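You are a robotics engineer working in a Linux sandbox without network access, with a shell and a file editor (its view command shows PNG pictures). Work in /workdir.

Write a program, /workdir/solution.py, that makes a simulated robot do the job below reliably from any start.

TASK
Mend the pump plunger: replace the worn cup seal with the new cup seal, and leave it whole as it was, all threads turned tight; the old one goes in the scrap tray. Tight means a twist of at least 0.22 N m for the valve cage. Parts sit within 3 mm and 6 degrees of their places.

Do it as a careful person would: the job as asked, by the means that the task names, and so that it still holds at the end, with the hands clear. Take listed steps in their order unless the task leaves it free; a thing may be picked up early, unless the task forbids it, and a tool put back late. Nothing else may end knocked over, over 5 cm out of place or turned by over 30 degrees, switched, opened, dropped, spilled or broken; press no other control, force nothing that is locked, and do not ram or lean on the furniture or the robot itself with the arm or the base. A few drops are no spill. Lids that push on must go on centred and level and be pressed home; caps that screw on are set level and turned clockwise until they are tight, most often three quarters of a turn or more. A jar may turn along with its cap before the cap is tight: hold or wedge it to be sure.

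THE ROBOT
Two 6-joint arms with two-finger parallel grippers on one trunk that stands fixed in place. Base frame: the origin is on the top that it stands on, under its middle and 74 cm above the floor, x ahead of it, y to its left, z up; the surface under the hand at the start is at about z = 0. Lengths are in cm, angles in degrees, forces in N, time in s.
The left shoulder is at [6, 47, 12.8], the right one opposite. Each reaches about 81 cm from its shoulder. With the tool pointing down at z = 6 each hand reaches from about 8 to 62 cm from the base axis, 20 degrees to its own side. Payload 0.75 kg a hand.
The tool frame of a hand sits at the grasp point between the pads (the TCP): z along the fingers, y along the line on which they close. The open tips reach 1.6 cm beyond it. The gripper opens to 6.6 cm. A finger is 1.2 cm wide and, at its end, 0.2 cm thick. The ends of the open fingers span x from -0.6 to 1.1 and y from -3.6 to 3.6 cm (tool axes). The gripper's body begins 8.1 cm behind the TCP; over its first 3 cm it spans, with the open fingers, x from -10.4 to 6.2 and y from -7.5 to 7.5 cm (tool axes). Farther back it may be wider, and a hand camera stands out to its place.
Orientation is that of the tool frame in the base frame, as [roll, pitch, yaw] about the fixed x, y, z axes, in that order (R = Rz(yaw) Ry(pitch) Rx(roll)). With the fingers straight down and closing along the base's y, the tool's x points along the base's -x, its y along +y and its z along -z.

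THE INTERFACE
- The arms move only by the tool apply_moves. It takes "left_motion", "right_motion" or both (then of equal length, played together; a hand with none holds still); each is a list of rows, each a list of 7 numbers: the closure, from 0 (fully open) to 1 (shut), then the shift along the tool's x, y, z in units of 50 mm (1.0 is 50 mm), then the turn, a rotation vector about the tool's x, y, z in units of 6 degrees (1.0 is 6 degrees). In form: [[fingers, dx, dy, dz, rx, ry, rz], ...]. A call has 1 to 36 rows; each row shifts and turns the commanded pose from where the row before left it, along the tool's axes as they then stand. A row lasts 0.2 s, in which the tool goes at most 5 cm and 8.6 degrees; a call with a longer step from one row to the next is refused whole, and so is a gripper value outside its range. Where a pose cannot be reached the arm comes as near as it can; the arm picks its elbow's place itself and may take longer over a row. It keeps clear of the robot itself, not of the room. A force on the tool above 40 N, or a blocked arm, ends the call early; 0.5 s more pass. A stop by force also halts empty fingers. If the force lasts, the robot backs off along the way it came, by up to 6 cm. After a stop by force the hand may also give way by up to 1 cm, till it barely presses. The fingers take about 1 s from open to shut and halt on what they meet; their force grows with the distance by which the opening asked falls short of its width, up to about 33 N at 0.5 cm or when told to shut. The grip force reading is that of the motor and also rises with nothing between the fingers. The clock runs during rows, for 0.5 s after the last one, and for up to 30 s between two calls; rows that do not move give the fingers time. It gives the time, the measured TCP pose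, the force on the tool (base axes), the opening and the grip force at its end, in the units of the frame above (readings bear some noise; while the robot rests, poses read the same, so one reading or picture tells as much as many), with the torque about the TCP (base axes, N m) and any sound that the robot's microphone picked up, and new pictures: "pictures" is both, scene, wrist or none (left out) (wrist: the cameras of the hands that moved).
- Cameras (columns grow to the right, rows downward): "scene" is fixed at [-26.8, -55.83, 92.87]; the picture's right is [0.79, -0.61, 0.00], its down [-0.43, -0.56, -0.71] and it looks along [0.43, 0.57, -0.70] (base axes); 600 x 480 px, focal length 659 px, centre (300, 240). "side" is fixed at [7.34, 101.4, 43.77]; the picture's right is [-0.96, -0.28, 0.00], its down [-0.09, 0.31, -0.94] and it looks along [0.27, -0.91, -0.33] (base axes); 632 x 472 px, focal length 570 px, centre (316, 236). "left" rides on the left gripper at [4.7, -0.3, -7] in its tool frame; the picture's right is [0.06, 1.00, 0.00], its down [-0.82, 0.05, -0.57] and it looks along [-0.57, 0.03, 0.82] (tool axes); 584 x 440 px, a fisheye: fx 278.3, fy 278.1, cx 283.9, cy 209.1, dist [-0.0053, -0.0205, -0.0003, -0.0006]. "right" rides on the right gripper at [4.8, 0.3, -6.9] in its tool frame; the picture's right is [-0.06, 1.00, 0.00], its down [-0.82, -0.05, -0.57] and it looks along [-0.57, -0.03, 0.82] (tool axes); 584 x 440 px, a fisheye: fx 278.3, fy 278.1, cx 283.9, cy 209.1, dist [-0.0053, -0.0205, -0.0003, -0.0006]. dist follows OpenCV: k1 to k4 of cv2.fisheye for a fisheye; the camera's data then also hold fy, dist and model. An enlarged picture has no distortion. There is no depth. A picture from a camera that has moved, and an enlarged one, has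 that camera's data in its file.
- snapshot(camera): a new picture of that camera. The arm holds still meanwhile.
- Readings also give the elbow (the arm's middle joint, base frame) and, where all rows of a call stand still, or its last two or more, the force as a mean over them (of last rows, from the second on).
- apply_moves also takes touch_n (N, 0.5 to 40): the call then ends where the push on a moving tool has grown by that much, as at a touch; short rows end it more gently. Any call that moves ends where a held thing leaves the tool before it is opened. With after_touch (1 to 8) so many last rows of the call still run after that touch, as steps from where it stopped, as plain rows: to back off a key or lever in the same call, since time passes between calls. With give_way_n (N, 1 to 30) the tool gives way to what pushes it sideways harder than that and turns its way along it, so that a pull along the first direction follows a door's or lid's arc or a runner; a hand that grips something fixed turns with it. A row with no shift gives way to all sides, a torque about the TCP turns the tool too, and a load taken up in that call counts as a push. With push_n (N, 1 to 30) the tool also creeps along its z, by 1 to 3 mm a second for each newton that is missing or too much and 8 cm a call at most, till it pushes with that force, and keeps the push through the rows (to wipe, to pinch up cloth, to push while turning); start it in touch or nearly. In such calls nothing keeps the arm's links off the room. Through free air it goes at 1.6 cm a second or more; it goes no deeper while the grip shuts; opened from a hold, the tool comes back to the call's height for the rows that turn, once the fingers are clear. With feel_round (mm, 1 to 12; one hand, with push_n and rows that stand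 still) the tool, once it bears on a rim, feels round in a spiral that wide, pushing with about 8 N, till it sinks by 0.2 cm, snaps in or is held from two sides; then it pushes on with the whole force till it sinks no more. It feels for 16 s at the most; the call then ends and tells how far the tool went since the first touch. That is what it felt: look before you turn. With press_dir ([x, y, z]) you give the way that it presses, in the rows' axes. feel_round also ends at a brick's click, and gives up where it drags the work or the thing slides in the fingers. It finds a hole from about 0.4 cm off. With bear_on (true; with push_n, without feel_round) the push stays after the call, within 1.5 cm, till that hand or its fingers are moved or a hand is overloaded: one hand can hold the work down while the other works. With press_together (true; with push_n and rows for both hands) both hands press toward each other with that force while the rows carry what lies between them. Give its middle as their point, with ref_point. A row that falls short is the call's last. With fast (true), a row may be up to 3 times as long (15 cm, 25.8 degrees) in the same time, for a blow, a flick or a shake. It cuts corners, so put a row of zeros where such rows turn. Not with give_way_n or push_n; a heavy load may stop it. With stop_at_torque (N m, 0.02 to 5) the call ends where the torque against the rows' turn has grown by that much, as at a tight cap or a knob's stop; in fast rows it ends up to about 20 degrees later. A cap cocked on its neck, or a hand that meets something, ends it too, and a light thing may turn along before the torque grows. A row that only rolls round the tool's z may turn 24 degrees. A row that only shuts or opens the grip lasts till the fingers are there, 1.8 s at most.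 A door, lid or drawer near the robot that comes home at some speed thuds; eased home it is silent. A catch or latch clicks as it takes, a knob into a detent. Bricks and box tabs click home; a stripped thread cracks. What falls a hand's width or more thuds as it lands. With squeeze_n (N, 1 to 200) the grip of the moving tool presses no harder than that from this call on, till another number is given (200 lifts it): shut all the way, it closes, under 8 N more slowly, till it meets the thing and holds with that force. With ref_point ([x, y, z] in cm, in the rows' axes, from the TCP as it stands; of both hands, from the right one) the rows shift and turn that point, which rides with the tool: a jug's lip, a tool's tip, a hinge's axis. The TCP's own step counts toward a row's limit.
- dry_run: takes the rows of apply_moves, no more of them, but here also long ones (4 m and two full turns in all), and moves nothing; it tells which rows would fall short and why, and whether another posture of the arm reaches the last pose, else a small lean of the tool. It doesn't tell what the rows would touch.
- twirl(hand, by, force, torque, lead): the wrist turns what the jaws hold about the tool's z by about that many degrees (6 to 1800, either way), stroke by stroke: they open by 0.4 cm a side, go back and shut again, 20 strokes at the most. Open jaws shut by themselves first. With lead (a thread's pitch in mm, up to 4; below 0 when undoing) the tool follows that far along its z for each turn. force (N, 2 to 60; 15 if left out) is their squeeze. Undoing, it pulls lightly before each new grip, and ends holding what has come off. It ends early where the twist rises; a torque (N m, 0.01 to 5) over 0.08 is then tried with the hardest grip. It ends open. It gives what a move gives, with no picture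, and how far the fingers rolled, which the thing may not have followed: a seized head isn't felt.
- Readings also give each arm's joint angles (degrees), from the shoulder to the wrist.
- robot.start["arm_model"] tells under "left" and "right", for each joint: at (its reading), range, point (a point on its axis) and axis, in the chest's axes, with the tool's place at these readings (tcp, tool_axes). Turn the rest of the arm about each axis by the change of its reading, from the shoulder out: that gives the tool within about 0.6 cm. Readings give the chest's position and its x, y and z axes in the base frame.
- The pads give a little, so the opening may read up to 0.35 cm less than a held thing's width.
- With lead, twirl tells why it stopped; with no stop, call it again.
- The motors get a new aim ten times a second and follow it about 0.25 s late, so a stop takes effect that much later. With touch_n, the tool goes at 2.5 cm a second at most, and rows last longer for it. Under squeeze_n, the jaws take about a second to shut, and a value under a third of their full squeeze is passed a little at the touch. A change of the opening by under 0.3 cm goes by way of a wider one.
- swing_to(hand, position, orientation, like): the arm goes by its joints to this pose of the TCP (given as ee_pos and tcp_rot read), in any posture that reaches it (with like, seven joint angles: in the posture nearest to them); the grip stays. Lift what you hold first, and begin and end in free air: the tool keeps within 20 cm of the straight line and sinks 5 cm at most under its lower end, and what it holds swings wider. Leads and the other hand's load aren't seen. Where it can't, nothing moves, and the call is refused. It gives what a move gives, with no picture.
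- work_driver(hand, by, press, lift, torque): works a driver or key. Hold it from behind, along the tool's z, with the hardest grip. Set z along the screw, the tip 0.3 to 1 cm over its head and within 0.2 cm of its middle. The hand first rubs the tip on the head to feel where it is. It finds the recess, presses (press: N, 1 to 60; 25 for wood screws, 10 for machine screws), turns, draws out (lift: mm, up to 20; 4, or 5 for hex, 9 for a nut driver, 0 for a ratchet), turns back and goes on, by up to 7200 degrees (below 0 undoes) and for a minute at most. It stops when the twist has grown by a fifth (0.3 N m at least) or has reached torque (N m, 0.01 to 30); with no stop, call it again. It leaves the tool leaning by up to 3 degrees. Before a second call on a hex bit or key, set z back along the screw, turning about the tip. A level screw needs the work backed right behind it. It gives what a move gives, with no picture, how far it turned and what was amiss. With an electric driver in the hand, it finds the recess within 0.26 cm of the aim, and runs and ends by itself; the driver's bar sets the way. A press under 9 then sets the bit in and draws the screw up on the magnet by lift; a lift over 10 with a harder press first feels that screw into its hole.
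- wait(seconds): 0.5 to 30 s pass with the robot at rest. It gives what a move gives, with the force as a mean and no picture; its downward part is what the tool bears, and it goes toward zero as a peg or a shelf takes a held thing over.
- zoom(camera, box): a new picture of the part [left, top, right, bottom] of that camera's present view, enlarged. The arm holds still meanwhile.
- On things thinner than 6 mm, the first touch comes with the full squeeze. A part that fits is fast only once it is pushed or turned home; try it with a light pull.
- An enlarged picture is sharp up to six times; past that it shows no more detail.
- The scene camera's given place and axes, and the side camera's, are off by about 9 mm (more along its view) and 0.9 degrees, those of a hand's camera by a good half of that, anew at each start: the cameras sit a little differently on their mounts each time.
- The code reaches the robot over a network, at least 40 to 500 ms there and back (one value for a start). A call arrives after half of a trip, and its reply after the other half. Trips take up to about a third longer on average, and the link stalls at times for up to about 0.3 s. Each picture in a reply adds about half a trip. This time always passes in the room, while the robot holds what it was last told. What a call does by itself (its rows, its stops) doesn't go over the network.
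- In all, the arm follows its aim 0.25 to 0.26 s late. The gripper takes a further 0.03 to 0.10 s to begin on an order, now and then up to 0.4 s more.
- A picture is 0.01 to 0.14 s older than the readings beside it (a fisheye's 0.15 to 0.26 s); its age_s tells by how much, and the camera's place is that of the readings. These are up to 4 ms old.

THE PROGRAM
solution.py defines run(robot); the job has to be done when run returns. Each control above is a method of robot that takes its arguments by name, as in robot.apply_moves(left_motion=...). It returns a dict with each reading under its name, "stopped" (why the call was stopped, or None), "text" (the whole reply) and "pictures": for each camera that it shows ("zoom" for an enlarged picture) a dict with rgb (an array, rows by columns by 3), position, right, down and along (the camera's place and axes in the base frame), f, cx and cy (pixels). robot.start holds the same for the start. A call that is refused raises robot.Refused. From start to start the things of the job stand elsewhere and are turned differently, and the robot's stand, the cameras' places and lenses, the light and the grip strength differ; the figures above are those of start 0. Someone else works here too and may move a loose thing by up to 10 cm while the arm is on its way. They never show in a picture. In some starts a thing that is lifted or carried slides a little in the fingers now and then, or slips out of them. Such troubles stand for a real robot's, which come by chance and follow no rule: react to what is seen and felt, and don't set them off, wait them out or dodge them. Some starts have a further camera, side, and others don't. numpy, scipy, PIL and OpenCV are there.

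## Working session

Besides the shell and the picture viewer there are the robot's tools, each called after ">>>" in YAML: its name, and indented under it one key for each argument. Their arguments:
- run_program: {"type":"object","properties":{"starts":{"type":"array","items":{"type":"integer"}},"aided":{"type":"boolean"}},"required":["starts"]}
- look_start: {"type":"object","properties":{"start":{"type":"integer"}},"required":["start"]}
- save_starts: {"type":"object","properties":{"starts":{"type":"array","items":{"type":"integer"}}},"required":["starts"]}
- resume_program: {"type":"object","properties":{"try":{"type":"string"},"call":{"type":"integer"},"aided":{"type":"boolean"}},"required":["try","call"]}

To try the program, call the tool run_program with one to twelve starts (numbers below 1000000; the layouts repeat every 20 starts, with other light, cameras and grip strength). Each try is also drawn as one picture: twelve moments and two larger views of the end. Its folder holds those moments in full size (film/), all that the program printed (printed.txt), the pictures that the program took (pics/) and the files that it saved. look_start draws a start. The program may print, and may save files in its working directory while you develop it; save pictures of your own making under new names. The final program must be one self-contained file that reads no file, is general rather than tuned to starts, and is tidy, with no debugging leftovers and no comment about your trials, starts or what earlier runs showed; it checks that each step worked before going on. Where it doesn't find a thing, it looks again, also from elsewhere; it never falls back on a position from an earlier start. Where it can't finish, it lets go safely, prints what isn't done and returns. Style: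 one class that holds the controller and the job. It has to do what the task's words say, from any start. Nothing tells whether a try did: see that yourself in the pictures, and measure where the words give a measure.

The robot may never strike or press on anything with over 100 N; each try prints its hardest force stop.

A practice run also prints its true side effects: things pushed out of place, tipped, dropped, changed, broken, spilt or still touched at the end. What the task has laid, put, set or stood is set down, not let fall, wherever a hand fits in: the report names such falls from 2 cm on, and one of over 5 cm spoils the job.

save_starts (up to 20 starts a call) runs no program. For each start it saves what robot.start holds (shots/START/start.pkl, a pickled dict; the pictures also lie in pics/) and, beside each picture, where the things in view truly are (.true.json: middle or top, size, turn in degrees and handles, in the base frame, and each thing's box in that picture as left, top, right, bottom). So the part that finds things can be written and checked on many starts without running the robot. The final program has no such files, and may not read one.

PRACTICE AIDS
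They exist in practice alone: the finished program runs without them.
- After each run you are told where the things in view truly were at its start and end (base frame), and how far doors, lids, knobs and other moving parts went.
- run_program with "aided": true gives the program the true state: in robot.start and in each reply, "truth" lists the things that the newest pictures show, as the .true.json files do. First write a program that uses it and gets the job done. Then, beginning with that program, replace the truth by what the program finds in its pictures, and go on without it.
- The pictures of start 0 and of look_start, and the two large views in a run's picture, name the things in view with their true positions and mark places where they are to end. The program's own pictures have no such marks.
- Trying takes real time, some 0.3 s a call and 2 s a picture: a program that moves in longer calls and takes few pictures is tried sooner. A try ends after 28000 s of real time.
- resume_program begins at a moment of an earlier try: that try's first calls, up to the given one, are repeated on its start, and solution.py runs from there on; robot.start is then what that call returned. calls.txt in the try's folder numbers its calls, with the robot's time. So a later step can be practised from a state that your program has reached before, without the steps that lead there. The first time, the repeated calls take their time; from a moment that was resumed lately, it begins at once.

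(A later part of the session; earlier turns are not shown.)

View /tmp/a.png

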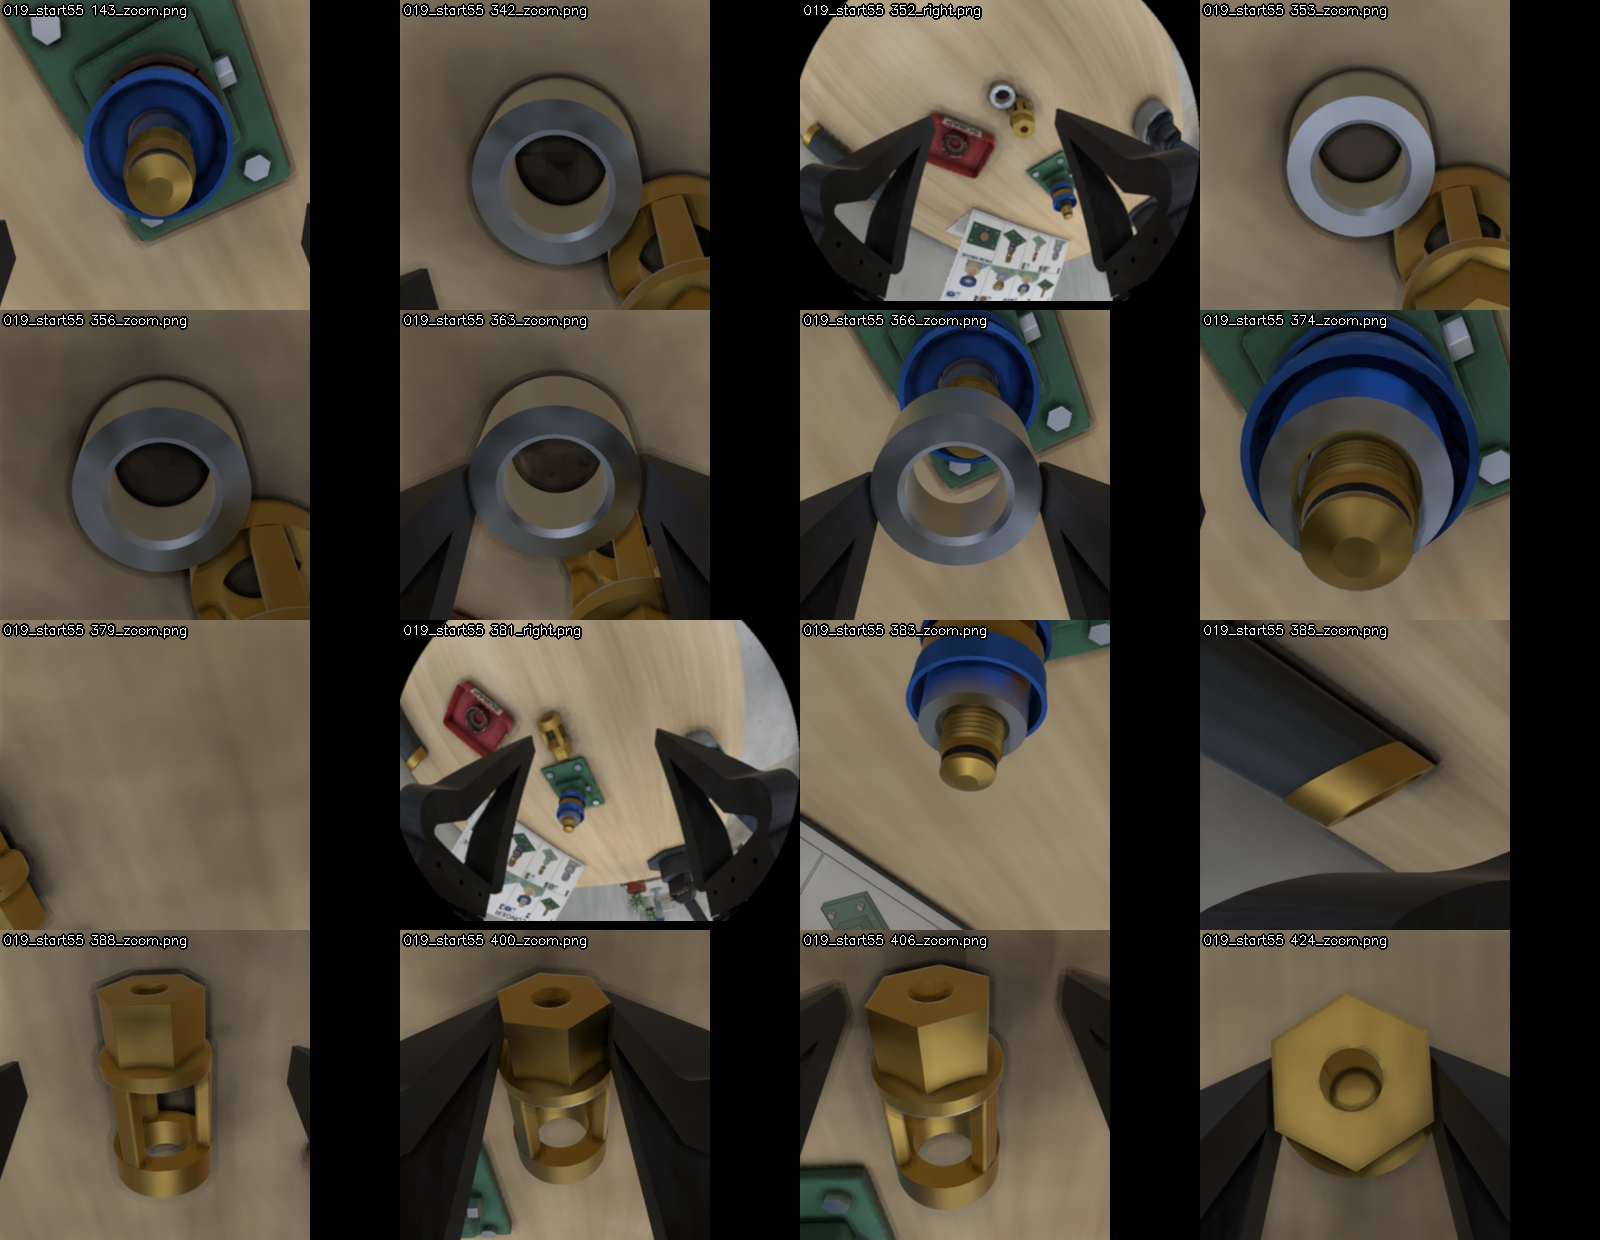

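```bash
cd /workdir && wc -l src/*.py && cat src/a_head.py src/b_move.py
```

```text
  257 src/a_head.py
   84 src/b_move.py
  268 src/c_see.py
   62 src/collect.py
  186 src/d_parts.py
  101 src/dev.py
   31 src/drop.py
  193 src/e_room.py
   37 src/exp1.py
   70 src/exp2.py
   86 src/exp3.py
   11 src/exp4.py
   16 src/exp5.py
  218 src/f_handle.py
    4 src/full.py
  153 src/g_job.py
 1777 total
"""Replaces the worn cup seal of the pump plunger. Lengths are in cm."""
from contextlib import suppress
from functools import partial

import cv2
import numpy as np
from scipy.ndimage import gaussian_filter, gaussian_filter1d, maximum_filter
from scipy.spatial.distance import cdist
from scipy.spatial.transform import Rotation


class PlungerRepair:
    HANDS = ("left", "right")
    JOINTS = [0, 1, 3, 4, 5, 6]
    UP = np.array([0, 0, 1.0])
    CORNERS = np.array([[1, 1, 1], [-1, 1, 1], [-1, -1, 1], [1, -1, 1]])

    # The gripper: tips beyond the TCP, middle of the pads, widest opening, and the opening asked in a grip.
    TIP, PAD, SPAN, SHUT = 1.6, 0.3, 6.6, 2.3
    WRIST, STRETCH = 20.0, 60.2
    # How far the gripper stands out from its axis at each height above its tips.
    BULK = np.array([[0, 7, 8, 40], [3.6, 7, 10.6, 11]])
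    # The wrist's twists that are tried for a pose, the easiest first.
    TWISTS = sorted(range(-150, 151, 15), key=abs)
    # The height taken for whatever may stand where the table has not been seen.
    TALLEST = 27
    # Where the left hand goes to look over the table (x, y and the wrist's twist); the right one mirrors it.
    LOOKOUTS = ((20, 18, 0), (24, 4, 0), (33, 20, 0), (22, 14, 100), (22, 14, -100), (16, 34, 0), (30, 38, 0), (6, 22, 0))

    # Expected spread of an arm's errors: joint offsets, sag, camera shift, camera turn, base shift.
    ARM_SPREAD = np.r_[np.radians([2, 1.5, 1.5, 4, 3, 3, .015, .015]), [.8] * 3, np.radians([.4] * 3), [.15] * 3]
    PLATE_SPREAD = np.array([5, 5, .15, .3])

    # Lightness, yellowness and greenness of each material, measured from the table's.
    COLOURS = {"wood": (0, 0, 0), "brass": (-.6, .46, .33), "grey": (-.2, -.42, -.12), "blue": (-.9, -1.5, -.2),
               "brown": (-.9, .03, -.18), "red": (-.9, .5, -.95), "green": (-.8, -.48, .44), "black": (-1.7, -.26, -.08)}

    # Each part: its section (radius, height) and the corners of it that show as edges; its colour and how much of it
    # has that colour at least; the score of a fit that counts as a match; the tilts at which it comes to rest; its least
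    # width between the jaws; and the heights above its foot of the fingertips or, in a leaning grip, of the pads.
    SEAL = {"section": [(1.18, .1), (2.42, 0), (2.525, 1.4), (2, .49), (1.18, .49)],
            "edges": [0, 1, 2, 4], "colour": "blue", "tinted": .7, "match": .62,
            "rests": (0, 180, 85), "width": 4.85, "tips": .35, "waist": 1.0}
    PARTS = {
        "new seal": SEAL,
        "sound seal": SEAL,
        "worn seal": dict(SEAL, colour="brown"),
        "spacer": {"section": [(1.15, .16), (1.3, 0), (1.89, 0), (1.89, 1.58), (2.3, 1.58), (2.3, 2.6), (1.155, 2.6)],
                   "edges": [1, 2, 4, 5, 6], "colour": "brass", "tinted": .6, "match": .58,
                   "rests": (0, 180, 75), "width": 3.78, "tips": 1.4, "waist": 2.0},
        "pressure ring": {"section": [(1.15, .16), (1.9, 0), (1.9, 2), (1.15, 1.84)],
                          "edges": [0, 1, 2, 3], "colour": "grey", "tinted": .3, "match": .6,
                          "rests": (0, 90), "width": 3.8, "tips": 1.3, "waist": 1.0},
        "valve cage": {"section": [(1.1, .1), (1.9, 0), (1.9, 1.4), (1.15, 1.4), (1.15, 4.45), (1.9, 4.45), (1.9, 4.95),
                                   (1.45, 4.95), (1.45, 7.1), (.6, 7.1), (.6, 4.45), (1.1, 4.45)],
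                       "edges": [1, 2, 5, 6, 9], "colour": "brass", "tinted": .6, "match": .48,
                       "rests": (0, 180, 91), "width": 2.92, "tips": 5.5, "waist": 6.2}}
    CAGE = "valve cage"
    SEATS = (3.8, 4.2, 6.8, 7.2, 9.2)
    STEM_TOP, CAGE_TOP, HEX = 12.0, 16.3, 1.7
    THREAD, PITCH = 0.8, 0.2
    PLATE, TRAY, TRAY_FLOOR = np.array([4.484, 6.488, .66]), np.array([6.5, 5.0, 2.8]), 0.4
    # The twist to be read at the wrist, whose own friction shows in it, for a cage tight beyond 0.22 N m.
    TIGHT = 0.42

    def __init__(self, robot):
        self.robot = robot
        self.state = robot.start
        self.arms = {h: self.build_arm(h) for h in self.HANDS}
        self.aim = {h: self.read(h) for h in self.HANDS}
        self.grip = {h: 0.0 for h in self.HANDS}
        self.error = {h: np.zeros(17) for h in self.HANDS}
        self.mount = {h: np.linalg.inv(self.read(h)) @ self.camera_pose(robot.start["pictures"][h]) for h in self.HANDS}
        self.wood = {}
        self.sightings = []
        self.skyline = np.full(self.grid(0).shape[:2], self.TALLEST, np.uint8)
        self.plate = self.tray = self.pose()
        self.seat = {}
        self.place = {}
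        self.held = {}
        self.working = None
        self.doing = "looking over the table"

    # ---- geometry ----

    @staticmethod
    def unit(vector):
        return vector / np.linalg.norm(vector)

    @staticmethod
    def turn(vector):
        return cv2.Rodrigues(np.asarray(vector, float))[0]

    @staticmethod
    def turn_vector(matrix):
        return Rotation.from_matrix(matrix).as_rotvec()

    @staticmethod
    def pose(position=(0, 0, 0), axes=np.eye(3)):
        pose = np.eye(4)
        pose[:3, :3], pose[:3, 3] = axes, position
        return pose

    @staticmethod
    def carry(pose, points):
        return np.asarray(points) @ pose[:3, :3].T + pose[:3, 3]

    def nudged(self, pose, shift=(0, 0, 0), turn=(0, 0, 0)):
        """The pose shifted, and turned about its own origin, in base axes."""
        return self.pose(pose[:3, 3] + shift, self.turn(turn) @ pose[:3, :3])

    def gap(self, goal, pose):
        """The shift and turn, in base axes, that take pose to goal."""
        return np.r_[goal[:3, 3] - pose[:3, 3], self.turn_vector(goal[:3, :3] @ pose[:3, :3].T)]

    # ---- arm model ----

    def build_arm(self, hand):
        model = self.robot.start["arm_model"][hand]
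        chest = self.pose(self.robot.start["chest position"], np.transpose(self.robot.start["chest axes"]))
        axes = np.array(model["axis"])[self.JOINTS] @ chest[:3, :3].T
        tool = Rotation.from_matrix(np.transpose(model["tool_axes"])).as_matrix()
        return {"at": np.radians(model["at"])[self.JOINTS],
                "range": np.radians(model["range"])[self.JOINTS],
                "points": self.carry(chest, np.array(model["point"])[self.JOINTS]),
                "axes": axes / np.linalg.norm(axes, axis=1)[:, None],
                "tool": chest @ self.pose(model["tcp"], tool)}

    def forward(self, hand, angles):
        """The tool's pose at these joint angles, and its Jacobian."""
        arm, chain, axes, points = self.arms[hand], np.eye(4), [], []
        for axis, point, angle in zip(arm["axes"], arm["points"], angles - arm["at"]):
            axes.append(chain[:3, :3] @ axis)
            points.append(self.carry(chain, point))
            turn = self.turn(axis * angle)
            chain = chain @ self.pose(point - turn @ point, turn)
        tool = chain @ arm["tool"]
        return tool, np.vstack([np.cross(axes, tool[:3, 3] - points).T, np.transpose(axes)])

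    def inverse(self, hand, pose):
        """The joint angles, elbow up, that bring the tool to or near this pose."""
        angles, pose = self.arms[hand]["at"].copy(), self.in_reach(hand, pose, 0)
        weight = np.repeat([1, 20], 3)
        for _ in range(40):
            tool, jacobian = self.forward(hand, angles)
            jacobian = jacobian * weight[:, None]
            miss = self.gap(pose, tool) * weight
            if np.abs(miss).max() < 1e-3:
                break
            if abs(miss[3:] @ tool[:3, 2]) > 10:
                angles[5] += miss[3:] @ jacobian[3:, 5] / 400
                continue
            step = np.linalg.solve(jacobian.T @ jacobian + .05 * np.eye(6), jacobian.T @ miss)
            angles += step * min(1, .4 / np.abs(step).max())
            angles[2] = max(angles[2], np.radians(13))
        angles[5] = (angles[5] + np.pi) % (2 * np.pi) - np.pi
        return angles

    def joint_errors(self, hand, angles):
        """How the offsets and the sag under the arm's weight show in each joint (6 x 8)."""
        levers = self.forward(hand, angles)[1][2]
        sag = np.zeros((6, 2))
        sag[1, 0], sag[2, 1] = levers[1] + 45, levers[2] + 29
        return np.hstack([np.eye(6), sag])

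    def read(self, hand):
        axes = Rotation.from_euler("xyz", self.state[hand + "_tcp_rot"], degrees=True).as_matrix()
        return self.pose(self.state[hand + "_ee_pos"], axes)

    def corrected(self, hand, pose, sign=1):
        """The true pose for a read one, or with sign -1 the read pose for a true one."""
        angles = self.inverse(hand, pose)
        offset = self.joint_errors(hand, angles) @ self.error[hand][:8]
        change = self.forward(hand, angles + sign * offset)[0] @ np.linalg.inv(self.forward(hand, angles)[0])
        return self.nudged(change @ pose, sign * self.error[hand][14:])

    def tool(self, hand):
        return self.corrected(hand, self.read(hand))

    def true_mount(self, hand):
        return self.nudged(self.mount[hand], self.error[hand][8:11], self.error[hand][11:14])

    def shoulder(self, hand):
        return self.arms[hand]["points"][1]

    def outward(self, hand, position):
        """The level direction from the shoulder to a position."""
        return self.unit(np.r_[np.asarray(position)[:2] - self.shoulder(hand)[:2], 0])

    def downward(self, hand, position, twist=0.0):
        """The tool pointing down, its camera toward the shoulder, then turned anticlockwise by twist degrees."""
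        x = self.turn([0, 0, np.radians(twist)]) @ -self.outward(hand, position)
        return self.pose(position, np.column_stack([x, np.cross([0, 0, -1], x), [0, 0, -1]]))

    def twist(self, hand, pose):
        """A pose's turn about the vertical, in degrees, as downward() takes it."""
        back = -self.outward(hand, pose[:3, 3])
        return np.degrees(np.arctan2(np.cross(back, pose[:3, 0])[2], back @ pose[:3, 0]))

    def distance(self, hand, position):
        return np.linalg.norm(np.asarray(position)[..., :2] - self.shoulder(hand)[:2], axis=-1)

    def nearest(self, position):
        return min(self.HANDS, key=lambda hand: self.distance(hand, position))

    def other(self, hand):
        return self.HANDS[hand == "left"]

    def in_reach(self, hand, pose, spare=.9):
        """The pose, drawn in toward the shoulder if the wrist cannot get out that far."""
        wrist = self.carry(pose, -self.WRIST * self.UP)
        most = np.sqrt((self.STRETCH - spare) ** 2 - (wrist - self.shoulder(hand))[2] ** 2)
        return self.nudged(pose, -self.outward(hand, wrist) * max(self.distance(hand, wrist) - most, 0))

    def reachable(self, hand, pose):
        """The pose, or the nearest one that the arm's length and its joints' ranges allow."""
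        pose = self.in_reach(hand, pose)
        angles = self.inverse(hand, pose)
        allowed = self.in_range(hand, angles, .1)
        if (allowed == angles).all():
            return pose
        return self.in_reach(hand, self.pose(pose[:3, 3], self.forward(hand, allowed)[0][:3, :3]))

    def in_range(self, hand, angles, spare):
        return np.clip(angles, *(self.arms[hand]["range"] + [spare, -spare]).T)

    def calibrate(self):
        """Fits both arms' errors and the base plate's pose to all sightings of the plate and the fingertips."""
        spread = np.r_[self.ARM_SPREAD, self.ARM_SPREAD, self.PLATE_SPREAD]
        for _ in range(4):
            values = np.r_[self.error["left"], self.error["right"], 0, 0, self.plate[2, 3], 0]
            normal, slope = np.diag(spread ** -2.0), values / spread ** 2
            for hand, angles, seen, weight in self.sightings:
                mount, error = self.true_mount(hand), self.error[hand]
                rows = np.zeros((6, len(spread)))
                own = rows[:, 17 * self.HANDS.index(hand):][:, :17]
                tool = expected = np.eye(4)
                if angles is not None:
                    errors = self.joint_errors(hand, angles)
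                    tool, jacobian = self.forward(hand, angles + errors @ error[:8])
                    expected = self.nudged(self.plate, -error[14:])
                found = tool @ mount @ seen
                if angles is not None:
                    jacobian[:3] += np.cross(jacobian[3:].T, found[:3, 3] - tool[:3, 3]).T
                    own[:, :8], own[:3, 14:] = jacobian @ errors, np.eye(3)
                    rows[[0, 1, 2, 5], [34, 35, 36, 37]] = -1
                own[:3, 8:11] = own[3:, 11:14] = tool[:3, :3]
                own[:3, 11:14] = np.cross(tool[:3, :3].T, found[:3, 3] - (tool @ mount)[:3, 3]).T
                miss = self.gap(found, expected)
                trust = weight / (1 + miss @ weight @ miss / 400) ** .5
                normal += rows.T @ trust @ rows
                slope += rows.T @ trust @ miss
            step = -np.linalg.solve(normal, slope)
            self.error = {"left": self.error["left"] + step[:17], "right": self.error["right"] + step[17:34]}
            self.plate = self.nudged(self.plate, step[34:37], [0, 0, step[37]])
            if np.abs(step / spread).max() < .02:
                break

    # ---- motion ----

    def row(self, hand, aim):
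        """The row that takes the commanded pose to aim."""
        step = np.linalg.inv(self.aim[hand]) @ aim
        self.aim[hand] = aim
        return [float(v) for v in (self.grip[hand], *step[:3, 3] / 5, *np.degrees(self.turn_vector(step[:3, :3])) / 6)]

    def send(self, hand, aims, **options):
        """Plays commanded poses, one a row; False if the robot stopped early."""
        for first in range(0, len(aims), 36):
            rows = [self.row(hand, aim) for aim in aims[first:first + 36]]
            self.state = self.robot.apply_moves(**{hand + "_motion": rows}, **options)
            if self.state["stopped"] or "out of reach" in self.state["text"]:
                self.halt(hand)
                return False
        return True

    def halt(self, hand):
        """Takes the present pose for the commanded one. After a row that fell short, the robot must be told so too."""
        self.aim[hand] = self.read(hand)
        if not self.state["stopped"]:
            position, orientation, like = (self.state[hand + key] for key in ("_ee_pos", "_tcp_rot", "_joint angles"))
            with suppress(self.robot.Refused):
                self.state = self.robot.swing_to(hand=hand, position=position, orientation=orientation, like=like)

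    def line(self, hand, start, end, pace):
        """Poses on a straight line, pace cm a row, the wrist turning within its range."""
        first, last = self.inverse(hand, start), self.inverse(hand, end)

        def axes(part):
            return self.forward(hand, first + (last - first) * part)[0][:3, :3]

        swing = 6 * max(np.linalg.norm(self.turn_vector(axes(k / 6).T @ axes((k + 1) / 6))) for k in range(6))
        count = int(max(np.linalg.norm(end[:3, 3] - start[:3, 3]) / pace, np.degrees(swing) / 7)) + 1
        rest = np.array([self.turn_vector(start[:3, :3] @ axes(0).T), self.turn_vector(end[:3, :3] @ axes(1).T)])
        return [self.pose(start[:3, 3] * (1 - part) + end[:3, 3] * part, self.turn([1 - part, part] @ rest) @ axes(part))
                for part in np.arange(1, count + 1) / count]

    def friction(self, hand, angles):
        """By how much each joint's command must lead to move it down or up its scale."""
        lever = -self.forward(hand, angles)[1][2, 1]
        return np.radians([[-.1, -.55 - .022 * lever, -.35, -.1, -.2, -.1], [.05, .25, .25, .15, .15, .1]])

    def go(self, hand, *goals, pace=2.5):
        """Moves through true poses; the command leads each joint by its friction."""
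        path = [self.read(hand)]
        for goal in goals:
            path += self.line(hand, path[-1], self.corrected(hand, self.reachable(hand, goal), -1), pace)
        angles = [self.inverse(hand, pose) for pose in path]
        lead, aims = self.inverse(hand, self.aim[hand]) - angles[0], [self.aim[hand]]
        for before, after in zip(angles, angles[1:]):
            step, band = after - before, self.friction(hand, after)
            inside = np.clip(lead, *band)
            fading = np.exp(-np.degrees(np.abs(step)) / np.where((lead - inside) * step > 0, 3, .3))
            lead = np.clip(inside + [1, 4, 1, 1, 1, 1] * step, *band) + (lead - inside) * fading
            aim = self.forward(hand, self.in_range(hand, after + lead, .02))[0]
            short = (np.linalg.norm(self.gap(aim, aims[-1]).reshape(2, 3), axis=1) < [4.9, np.radians(8.4)]).all()
            aims += [aim] if short else self.line(hand, aims[-1], aim, 4)
        return self.send(hand, aims[1:] + aims[-1:])

    def settle(self, hand, goal, across=.1, along=.2, tries=6):
        """Works the tool through the joints' friction to a true pose."""
        for _ in range(tries):
            lack = self.gap(goal, self.tool(hand))
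            if np.hypot(*lack[:2]) < across and abs(lack[2]) < along and np.degrees(np.linalg.norm(lack[3:])) < 1.2:
                return True
            self.go(hand, goal, pace=1.0)
        return False

    def roll(self, hand, degrees, rise=0.0, pace=23.0, **options):
        """Turns the tool about its own axis, anticlockwise as seen from behind it."""
        count = int(abs(degrees) / pace) + 1
        start = self.aim[hand]
        return self.send(hand, [start @ self.pose([0, 0, -rise * part], self.turn([0, 0, -np.radians(degrees) * part]))
                                for part in np.arange(1, count + 1) / count], **options)

    def set_fingers(self, hand, opening):
        """Moves the fingers, the arm's command eased to where the joints' friction holds it still."""
        self.grip[hand] = 1 - opening / self.SPAN
        angles = self.inverse(hand, self.read(hand))
        eased = self.forward(hand, angles + self.friction(hand, angles).mean(0))[0]
        return self.send(hand, self.line(hand, self.aim[hand], eased, 4) + [eased])
```

```bash
cd /workdir && cat src/f_handle.py
```

```text
    # ---- choosing poses ----

    def at_ease(self, hand, pose):
        """Whether the arm takes this pose, and one a little above it, well within its joints' ranges."""
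        low, high = self.arms[hand]["range"].T
        low = np.maximum(low, np.radians([-180, -180, 26, -100, 15, -180]))
        for goal in (pose, self.nudged(pose, 3.5 * self.UP)):
            angles = self.inverse(hand, goal)
            miss = np.abs(self.gap(goal, self.forward(hand, angles)[0])).max()
            if miss > .02 or min(*(angles - low), *(high - angles)) < .12:
                return False
        return True

    def choose(self, options, name=None, least=.4):
        """Of hands with poses, the first that is at ease with room to spare, else the one with the most room, else None.

        If a part is named, the fingers need room to shut on it."""
        openings = np.linspace(self.PARTS[name]["width"], self.SPAN, 4) if name else [self.SPAN]
        gripper = np.vstack([self.body_points(), *map(self.finger_points, openings)])
        posts, best = self.obstacles(name), None
        for hand, pose in options:
            room = self.clearance(hand, pose, gripper, posts, least)
            if room > least and self.at_ease(hand, pose):
                best, least = (hand, pose), room + .2
                if room > 1.3:
                    break
        return best

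    def footing(self, name, hold):
        """How a held part can rest: the number of steps from upright, and the table's frame in the tool's."""
        axis, middle = hold[:3, 2], self.middle(name, hold)
        hinge = self.unit(np.cross(self.UP, axis) + [0, 1e-6, 0])
        for steps, tilt in enumerate((0, 180, 88) if name == "worn seal" else (0, 88, 180)):
            up = self.turn(np.radians(tilt) * hinge) @ axis
            across = self.unit(np.cross([0, 1, 0], up))
            depth = ((self.hull(name, hold) - middle) @ up).min()
            table = self.pose(middle + depth * up, np.column_stack([across, np.cross(up, across), up]))
            if self.headroom(np.linalg.inv(table)) > .45:
                break
        return steps, table

    def grasps(self, hands, name, pose):
        """Hands with poses from which to grip a part that lies loose at this pose, the most wanted first.

        A part that is not upright is taken with a lean, so that the opposite lean rights it."""
        part, floor, options = self.PARTS[name], self.hull(name, pose)[:, 2].min(), []
        level = np.arctan2(pose[2, 1], pose[2, 0]) * (abs(pose[2, 2]) < .996)
        for angle in range(-180, 180, 5):
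            pads = part["tips"] + .7 if abs(angle) < 20 else part["waist"] if abs(angle) < 110 else .55
            leaning = self.pose(pads * self.UP, self.turn([0, np.radians(180 + angle), 0]))
            tool = leaning @ self.pose([-self.PAD, 0, .7 - self.TIP])
            steps, table = self.footing(name, np.linalg.inv(tool))
            for spin in level + np.radians(range(0, 360, 60 if name == self.CAGE else 15)):
                grasp = pose @ self.pose(axes=self.turn(spin * self.UP)) @ tool
                if abs(grasp[2, 1]) < .45 and grasp[2, 2] < -.4:
                    grasp[2, 3] += max(floor + .3 - self.carry(grasp, self.finger_points())[:, 2].min(), 0)
                    spare = min(self.headroom(grasp), self.headroom(np.linalg.inv(table)), 3)
                    cost = 300 * steps - 20 * spare + 90 * np.hypot(*table[:2, 2]) + 300 * grasp[2, 1] ** 2
                    options += [(cost + 10 * order + abs(self.twist(hand, grasp)) / 20, hand, grasp)
                                for order, hand in enumerate(hands)]
        return [option[1:] for option in sorted(options, key=lambda option: option[0])]

    def resting(self, hand, position, twist=0.0):
        """The tool's pose in which the held part rests at a position."""
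        tool = np.linalg.inv(self.footing(*self.held[hand])[1])
        jaw, wanted = tool[:3, 1], self.downward(hand, position, twist)[:3, 1]
        return self.pose(position, self.turn(np.arctan2(np.cross(jaw, wanted)[2], jaw @ wanted) * self.UP)) @ tool

    def setting(self, hand, spots):
        """The pose that sets the held part on one of these spots, if need be with room for the grip that rights it."""
        name, hold = self.held[hand]
        poses = [self.resting(hand, spot, twist) for spot in spots for twist in self.TWISTS]
        chosen = None
        if self.footing(name, hold)[0] and len(spots) > 1:
            regrips = [np.linalg.inv(poses[0]) @ grasp for _, grasp in self.grasps([hand], name, poses[0] @ hold)[:4]]
            chosen = self.choose((hand, pose) for pose in poses if self.choose([(hand, pose)], least=1)
                                 and self.choose([(hand, pose @ regrip) for regrip in regrips], least=1.3))
        chosen = chosen or self.choose((hand, pose) for pose in poses)
        if not chosen:
            raise RuntimeError(f"there is no room to set the {name} down")
        return chosen[1]

    # ---- handling ----

    def sink(self, hand, goal, step=1.3):
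        """Lowers the tool straight to a pose in short steps; False if something holds it up."""
        drop = (self.tool(hand) - goal)[2, 3]
        for left in np.linspace(drop, 0, int(max(drop, 0) / step) + 2)[1:]:
            stop = self.nudged(goal, left * self.UP)
            if not self.go(hand, stop, pace=.5) or (self.tool(hand) - stop)[2, 3] > .55:
                return False
        return True

    def rise(self, hand, pose, height):
        """Lifts the tool straight above a pose until it and its load are clear of this height."""
        lowest = self.carry(pose, self.hull(*self.held[hand]) if hand in self.held else self.finger_points())[:, 2].min()
        above = self.nudged(pose, max(height + 1.5 - lowest, .5) * self.UP)
        return self.go(hand, above, pace=.6 if hand in self.held else 1.5)

    def shut(self, hand, name):
        """Shuts the fingers on a part; whether they found its width."""
        self.set_fingers(hand, self.SHUT)
        self.state = self.robot.wait(seconds=.5)
        return self.PARTS[name]["width"] - .35 < self.state[hand + "_opening"] < 2 * self.size(name)[0] + .3

    def lift(self, hand, name, grasp):
        """Takes up the gripped part, which the jaws have centred between them."""
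        pose = self.place.pop(name)
        self.held[hand] = name, np.linalg.inv(self.tool(hand)) @ pose
        self.held[hand][1][1, 3] = 0
        self.rise(hand, grasp, self.STEM_TOP if self.on_stem(pose) else self.hull(name, pose)[:, 2].min())

    def release(self, hand):
        """Opens the fingers, notes where the part was left and gives its name."""
        name, hold = self.held.pop(hand)
        self.place[name] = self.tool(hand) @ hold
        self.set_fingers(hand, self.SPAN)
        return name

    def top(self, name):
        """The height to clear above a part, and above the stem if it sits there."""
        return max(self.hull(name, self.place[name])[:, 2].max(), self.STEM_TOP * self.on_stem(self.place[name]))

    def grip_at(self, hand, name, grasp):
        """Goes down round a part, grips it and lifts it; False if the fingers did not find it."""
        if self.sink(hand, self.nudged(grasp, .5 * self.UP), 2):
            self.settle(hand, grasp, along=.15)
            if self.shut(hand, name):
                self.lift(hand, name, grasp)
                return True
            self.set_fingers(hand, self.SPAN)
        self.rise(hand, grasp, self.top(name))
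        return False

    def best_grasp(self, name, hands):
        return self.choose(self.grasps(hands, name, self.place[name]), name)

    def pick_loose(self, name, hands):
        """Picks a part off the table; where it seems hemmed in, more views may show room beside it."""
        hand, grasp = self.best_grasp(name, hands) or self.search(
            lambda looking: self.spot_part(looking, name) and self.best_grasp(name, hands), hands,
            f"room for a hand at the {name}", self.place[name][:3, 3])
        self.use(hand)
        above = (self.top(name) + 1.5 + self.TIP - grasp[2, 3]) * self.UP
        self.travel(hand, self.nudged(grasp, above))
        self.sink(hand, self.nudged(grasp, above), 2.5)
        if not self.check_part(hand, name, self.place[name]):
            return False
        grasp = min((pose for _, pose in self.grasps([hand], name, self.place[name])),
                    key=lambda pose: np.linalg.norm(self.gap(pose, grasp)[3:]))
        self.settle(hand, self.nudged(grasp, above - .7 * self.UP), .35, 1)
        return self.grip_at(hand, name, grasp)

    def pick_off_stem(self, name):
        if not self.look_down_stem(name):
            return False
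        hand, height = self.working, (self.place[name] - self.plate)[2, 3]
        if name == self.CAGE:
            return self.unscrew(hand)
        self.place[name] = self.nudged(self.plate, (self.seat[name] if height < self.seat[name] + .9 else height) * self.UP)
        middle = self.carry(self.place[name], (self.PARTS[name]["tips"] + self.TIP) * self.UP)
        return self.grip_at(hand, name, self.downward(hand, middle) @ self.pose([-self.PAD, 0, 0]))

    def leave(self, hand, pose):
        """Lets go of the part, looks that it stays and draws the hand off it."""
        name = self.release(hand)
        stayed = self.check_part(hand, name, self.place[name])
        self.rise(hand, pose, self.top(name))
        if not stayed:
            self.find(name)

    def set_down(self, hand, spots):
        """Sets the held part down on the first of these spots that has room."""
        goal = self.setting(hand, spots)
        if not self.travel(hand, self.nudged(goal, 2 * self.UP)):
            return
        self.sink(hand, self.nudged(goal, 1.5 * self.UP), 2.5)
        spot = (goal @ self.footing(*self.held[hand])[1])[:3, 3]
        if not self.check_hold(hand):
            return
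        goal = self.resting(hand, spot, self.twist(hand, self.pose(spot, goal[:3, :3])))
        self.sink(hand, self.nudged(goal, .4 * self.UP))
        for depth in np.arange(.3, 1.4, .25):
            below = self.nudged(goal, -depth * self.UP)
            if not self.go(hand, below, pace=.4) or (self.tool(hand) - below)[2, 3] > .2:
                break
        self.leave(hand, goal)

    def scrap(self, hand):
        """Lays the held part in the tray, after a fresh look for it."""
        self.hover(hand, self.tray[:3, 3] + 17 * self.UP)
        if self.holds(hand):
            if not self.spot_tray(self.look(hand), .5):
                self.search(lambda _: self.spot_tray(self.look(hand), .55), [hand], "scrap tray")
            self.set_down(hand, [self.tray[:3, 3] + self.TRAY_FLOOR * self.UP])

    def wiggle(self, hand):
        """Feels round in a small spiral, keeping up the push that the tool has."""
        aim, turns = self.aim[hand], np.linspace(0, 3, 25)
        spiral = [.2 * turn * np.array([np.cos(2 * np.pi * turn), np.sin(2 * np.pi * turn), 0]) for turn in turns]
        return self.send(hand, [self.nudged(aim, shift) for shift in spiral] + [aim])

    def slide_on(self, hand):
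        """Slides the held part down the stem as far as it goes."""
        name, foot = self.held[hand][0], self.plate[:3, 3]
        seat = self.seat[name] + (self.THREAD - .1 if name == self.CAGE else .15)
        if not (self.travel(hand, self.resting(hand, foot + (self.STEM_TOP + 1.5) * self.UP)) and self.check_hold(hand)):
            return
        goal = self.resting(hand, foot + seat * self.UP)
        self.settle(hand, self.resting(hand, foot + (self.STEM_TOP + .3) * self.UP), .07, .3)
        if not self.sink(hand, goal) and self.holds(hand):
            self.wiggle(hand)
            self.sink(hand, goal)
        if self.holds(hand) and (self.tool(hand) - goal)[2, 3] > 1:
            self.rise(hand, goal, self.STEM_TOP)
        elif self.holds(hand):
            self.leave(hand, goal)
```

```bash
cd /workdir && cat src/g_job.py
```

```text
    # ---- the cage's thread ----

    def take_hex(self, hand, about):
        """Grips the cage on the stem by the flats that need a twist within 30 degrees of this one."""
        cage = self.place[self.CAGE]
        top = self.plate[:3, 3] + (self.CAGE_TOP + np.clip(self.cage_rise(), 0, self.THREAD)) * self.UP
        twist = (self.twist(hand, cage) - about + 30) % 60 + about - 30
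        self.roll(hand, twist - self.twist(hand, self.tool(hand)))
        grasp = self.downward(hand, top, twist)
        if (self.tool(hand) - grasp)[2, 3] > 1 and not self.sink(hand, self.nudged(grasp, .5 * self.UP), 2):
            return False
        self.settle(hand, grasp, .15, .25)
        return self.shut(hand, self.CAGE)

    def cage_rise(self):
        return (self.place[self.CAGE] - self.plate)[2, 3] - self.seat[self.CAGE]

    def stroke(self, hand, end, press=0.0, **options):
        """Turns the gripped cage along its thread until the wrist has this twist; False if it stopped before."""
        start = self.twist(hand, self.tool(hand))
        whole = self.roll(hand, end - start, (end - start) / 360 * self.PITCH - press, **options)
        turned = self.twist(hand, self.tool(hand)) - start
        rise, spin = turned / 360 * self.PITCH * self.UP, np.radians(turned) * self.UP
        self.place[self.CAGE] = self.nudged(self.place[self.CAGE], rise, spin)
        return whole

    def comes_free(self, hand):
        """Pulls lightly; whether the gripped thing came along."""
        before, aim = self.tool(hand), self.aim[hand]
        self.go(hand, self.nudged(before, .8 * self.UP), pace=.4)
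        free = (self.tool(hand) - before)[2, 3] > .2
        if not free:
            self.send(hand, [aim, aim])
        return free

    def unscrew(self, hand):
        """Turns the cage off its thread and lifts it; False if it did not come."""
        for _ in range(8):
            if not self.take_hex(hand, -130):
                break
            self.stroke(hand, 150)
            if self.cage_rise() > self.THREAD - .15 and self.comes_free(hand):
                top = np.r_[self.plate[:2, 3], self.tool(hand)[2, 3]]
                self.place[self.CAGE][2, 3] = top[2] - self.size(self.CAGE)[1]
                self.lift(hand, self.CAGE, self.downward(hand, top, 150))
                return True
            self.set_fingers(hand, 4.6)
        self.quit_cage(hand)
        return False

    def quit_cage(self, hand):
        self.set_fingers(hand, self.SPAN)
        self.rise(hand, self.tool(hand), self.CAGE_TOP + self.THREAD)

    def pull_tight(self, hand):
        """Leans on the stopped cage by small turns until the wrist feels it tight."""
        for _ in range(8):
            self.stroke(hand, self.twist(hand, self.tool(hand)) - 2)
            self.state = self.robot.wait(seconds=.6)
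            felt = abs(self.state[hand + "_moment"][2])
            if felt > self.TIGHT:
                print(f"The valve cage stands against a twist of {felt:.2f} N m, as read at the wrist.")
                return True
        return False

    def screw_on(self):
        """Turns the cage down its thread; whether it ends tight and seated."""
        if not self.look_down_stem(self.CAGE):
            return False
        hand, tight = self.working, False
        for _ in range(9):
            if not self.take_hex(hand, 130):
                break
            tight = not self.stroke(hand, -140, .1, pace=12, stop_at_torque=.3) and self.pull_tight(hand)
            if tight:
                break
            self.set_fingers(hand, 4.6)
        self.quit_cage(hand)
        return self.look_down_stem(self.CAGE) and tight and self.cage_rise() < .3

    # ---- the job ----

    def arrived(self, name, target):
        pose = self.place[name]
        if target == "tray":
            return self.in_tray(name)
        if target == "table":
            return pose[2, 2] > .95 and self.off_axis(pose[:3, 3]) > 9 and not self.in_tray(name)
        return self.on_stem(pose) and (pose - self.plate)[2, 3] < self.seat[name] + self.THREAD * (name == self.CAGE) + .6

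    def move(self, name, target):
        """Brings a part to the table, the tray or the stem, by way of the table if it has to change hands or grip."""
        self.doing, fell_in = f"moving the {name} to the {target}", False
        for _ in range(24):
            hand = self.working
            taker = self.nearest((self.tray if target == "tray" else self.plate)[:3, 3])
            if hand not in self.held:
                hands, pose = [taker, self.other(taker)], self.place[name]
                # What fell into the tray was not laid there, so that step is done again wherever a hand fits in.
                if self.arrived(name, target) and not (fell_in and self.best_grasp(name, hands)):
                    return
                fell_in = False
                if not (self.pick_off_stem(name) if self.on_stem(pose) else self.pick_loose(name, hands)):
                    self.find(name)
            elif not self.check_hold(hand):
                print(f"The {name} slipped out of the fingers.")
                self.find(self.release(hand))
                fell_in = self.in_tray(name)
            elif hand == taker and target == "tray" and abs(self.held[hand][1][2, 2]) > .9:
                self.scrap(hand)
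            elif hand == taker and target == "stem" and self.held[hand][1][2, 2] < -np.cos(np.radians(10)):
                self.slide_on(hand)
            else:
                self.set_down(hand, self.free_spots(hand, taker))
        raise RuntimeError("too many attempts failed")

    def mend(self):
        self.survey()
        above = [name for name, seat in self.seat.items() if seat > self.seat["worn seal"]]
        for name in above[::-1]:
            self.move(name, "table")
        self.seat["new seal"] = self.seat["worn seal"]
        self.move("worn seal", "tray")
        for name in ["new seal"] + above:
            self.move(name, "stem")
        for _ in range(2):
            self.doing = "tightening the valve cage"
            if self.screw_on():
                return
            self.move(self.CAGE, "table")
            self.move(self.CAGE, "stem")
        if not self.screw_on():
            raise RuntimeError("the valve cage does not screw down tight")

    def stand_down(self):
        """Sets down whatever is held and takes the hands clear."""
        for hand in self.HANDS:
            try:
                if self.holds(hand):
                    self.set_down(hand, self.free_spots(hand, hand))
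                self.set_fingers(hand, self.SPAN)
                self.withdraw(hand)
            except (RuntimeError, self.robot.Refused) as trouble:
                print(f"The {hand} hand could not be cleared: {trouble}.")

    def run(self):
        try:
            self.mend()
            print("The plunger is whole and tight with its new seal; the worn one lies in the scrap tray.")
        except (RuntimeError, self.robot.Refused) as trouble:
            print(f"The plunger is not mended. Stopped while {self.doing}: {trouble}.")
        self.stand_down()
```

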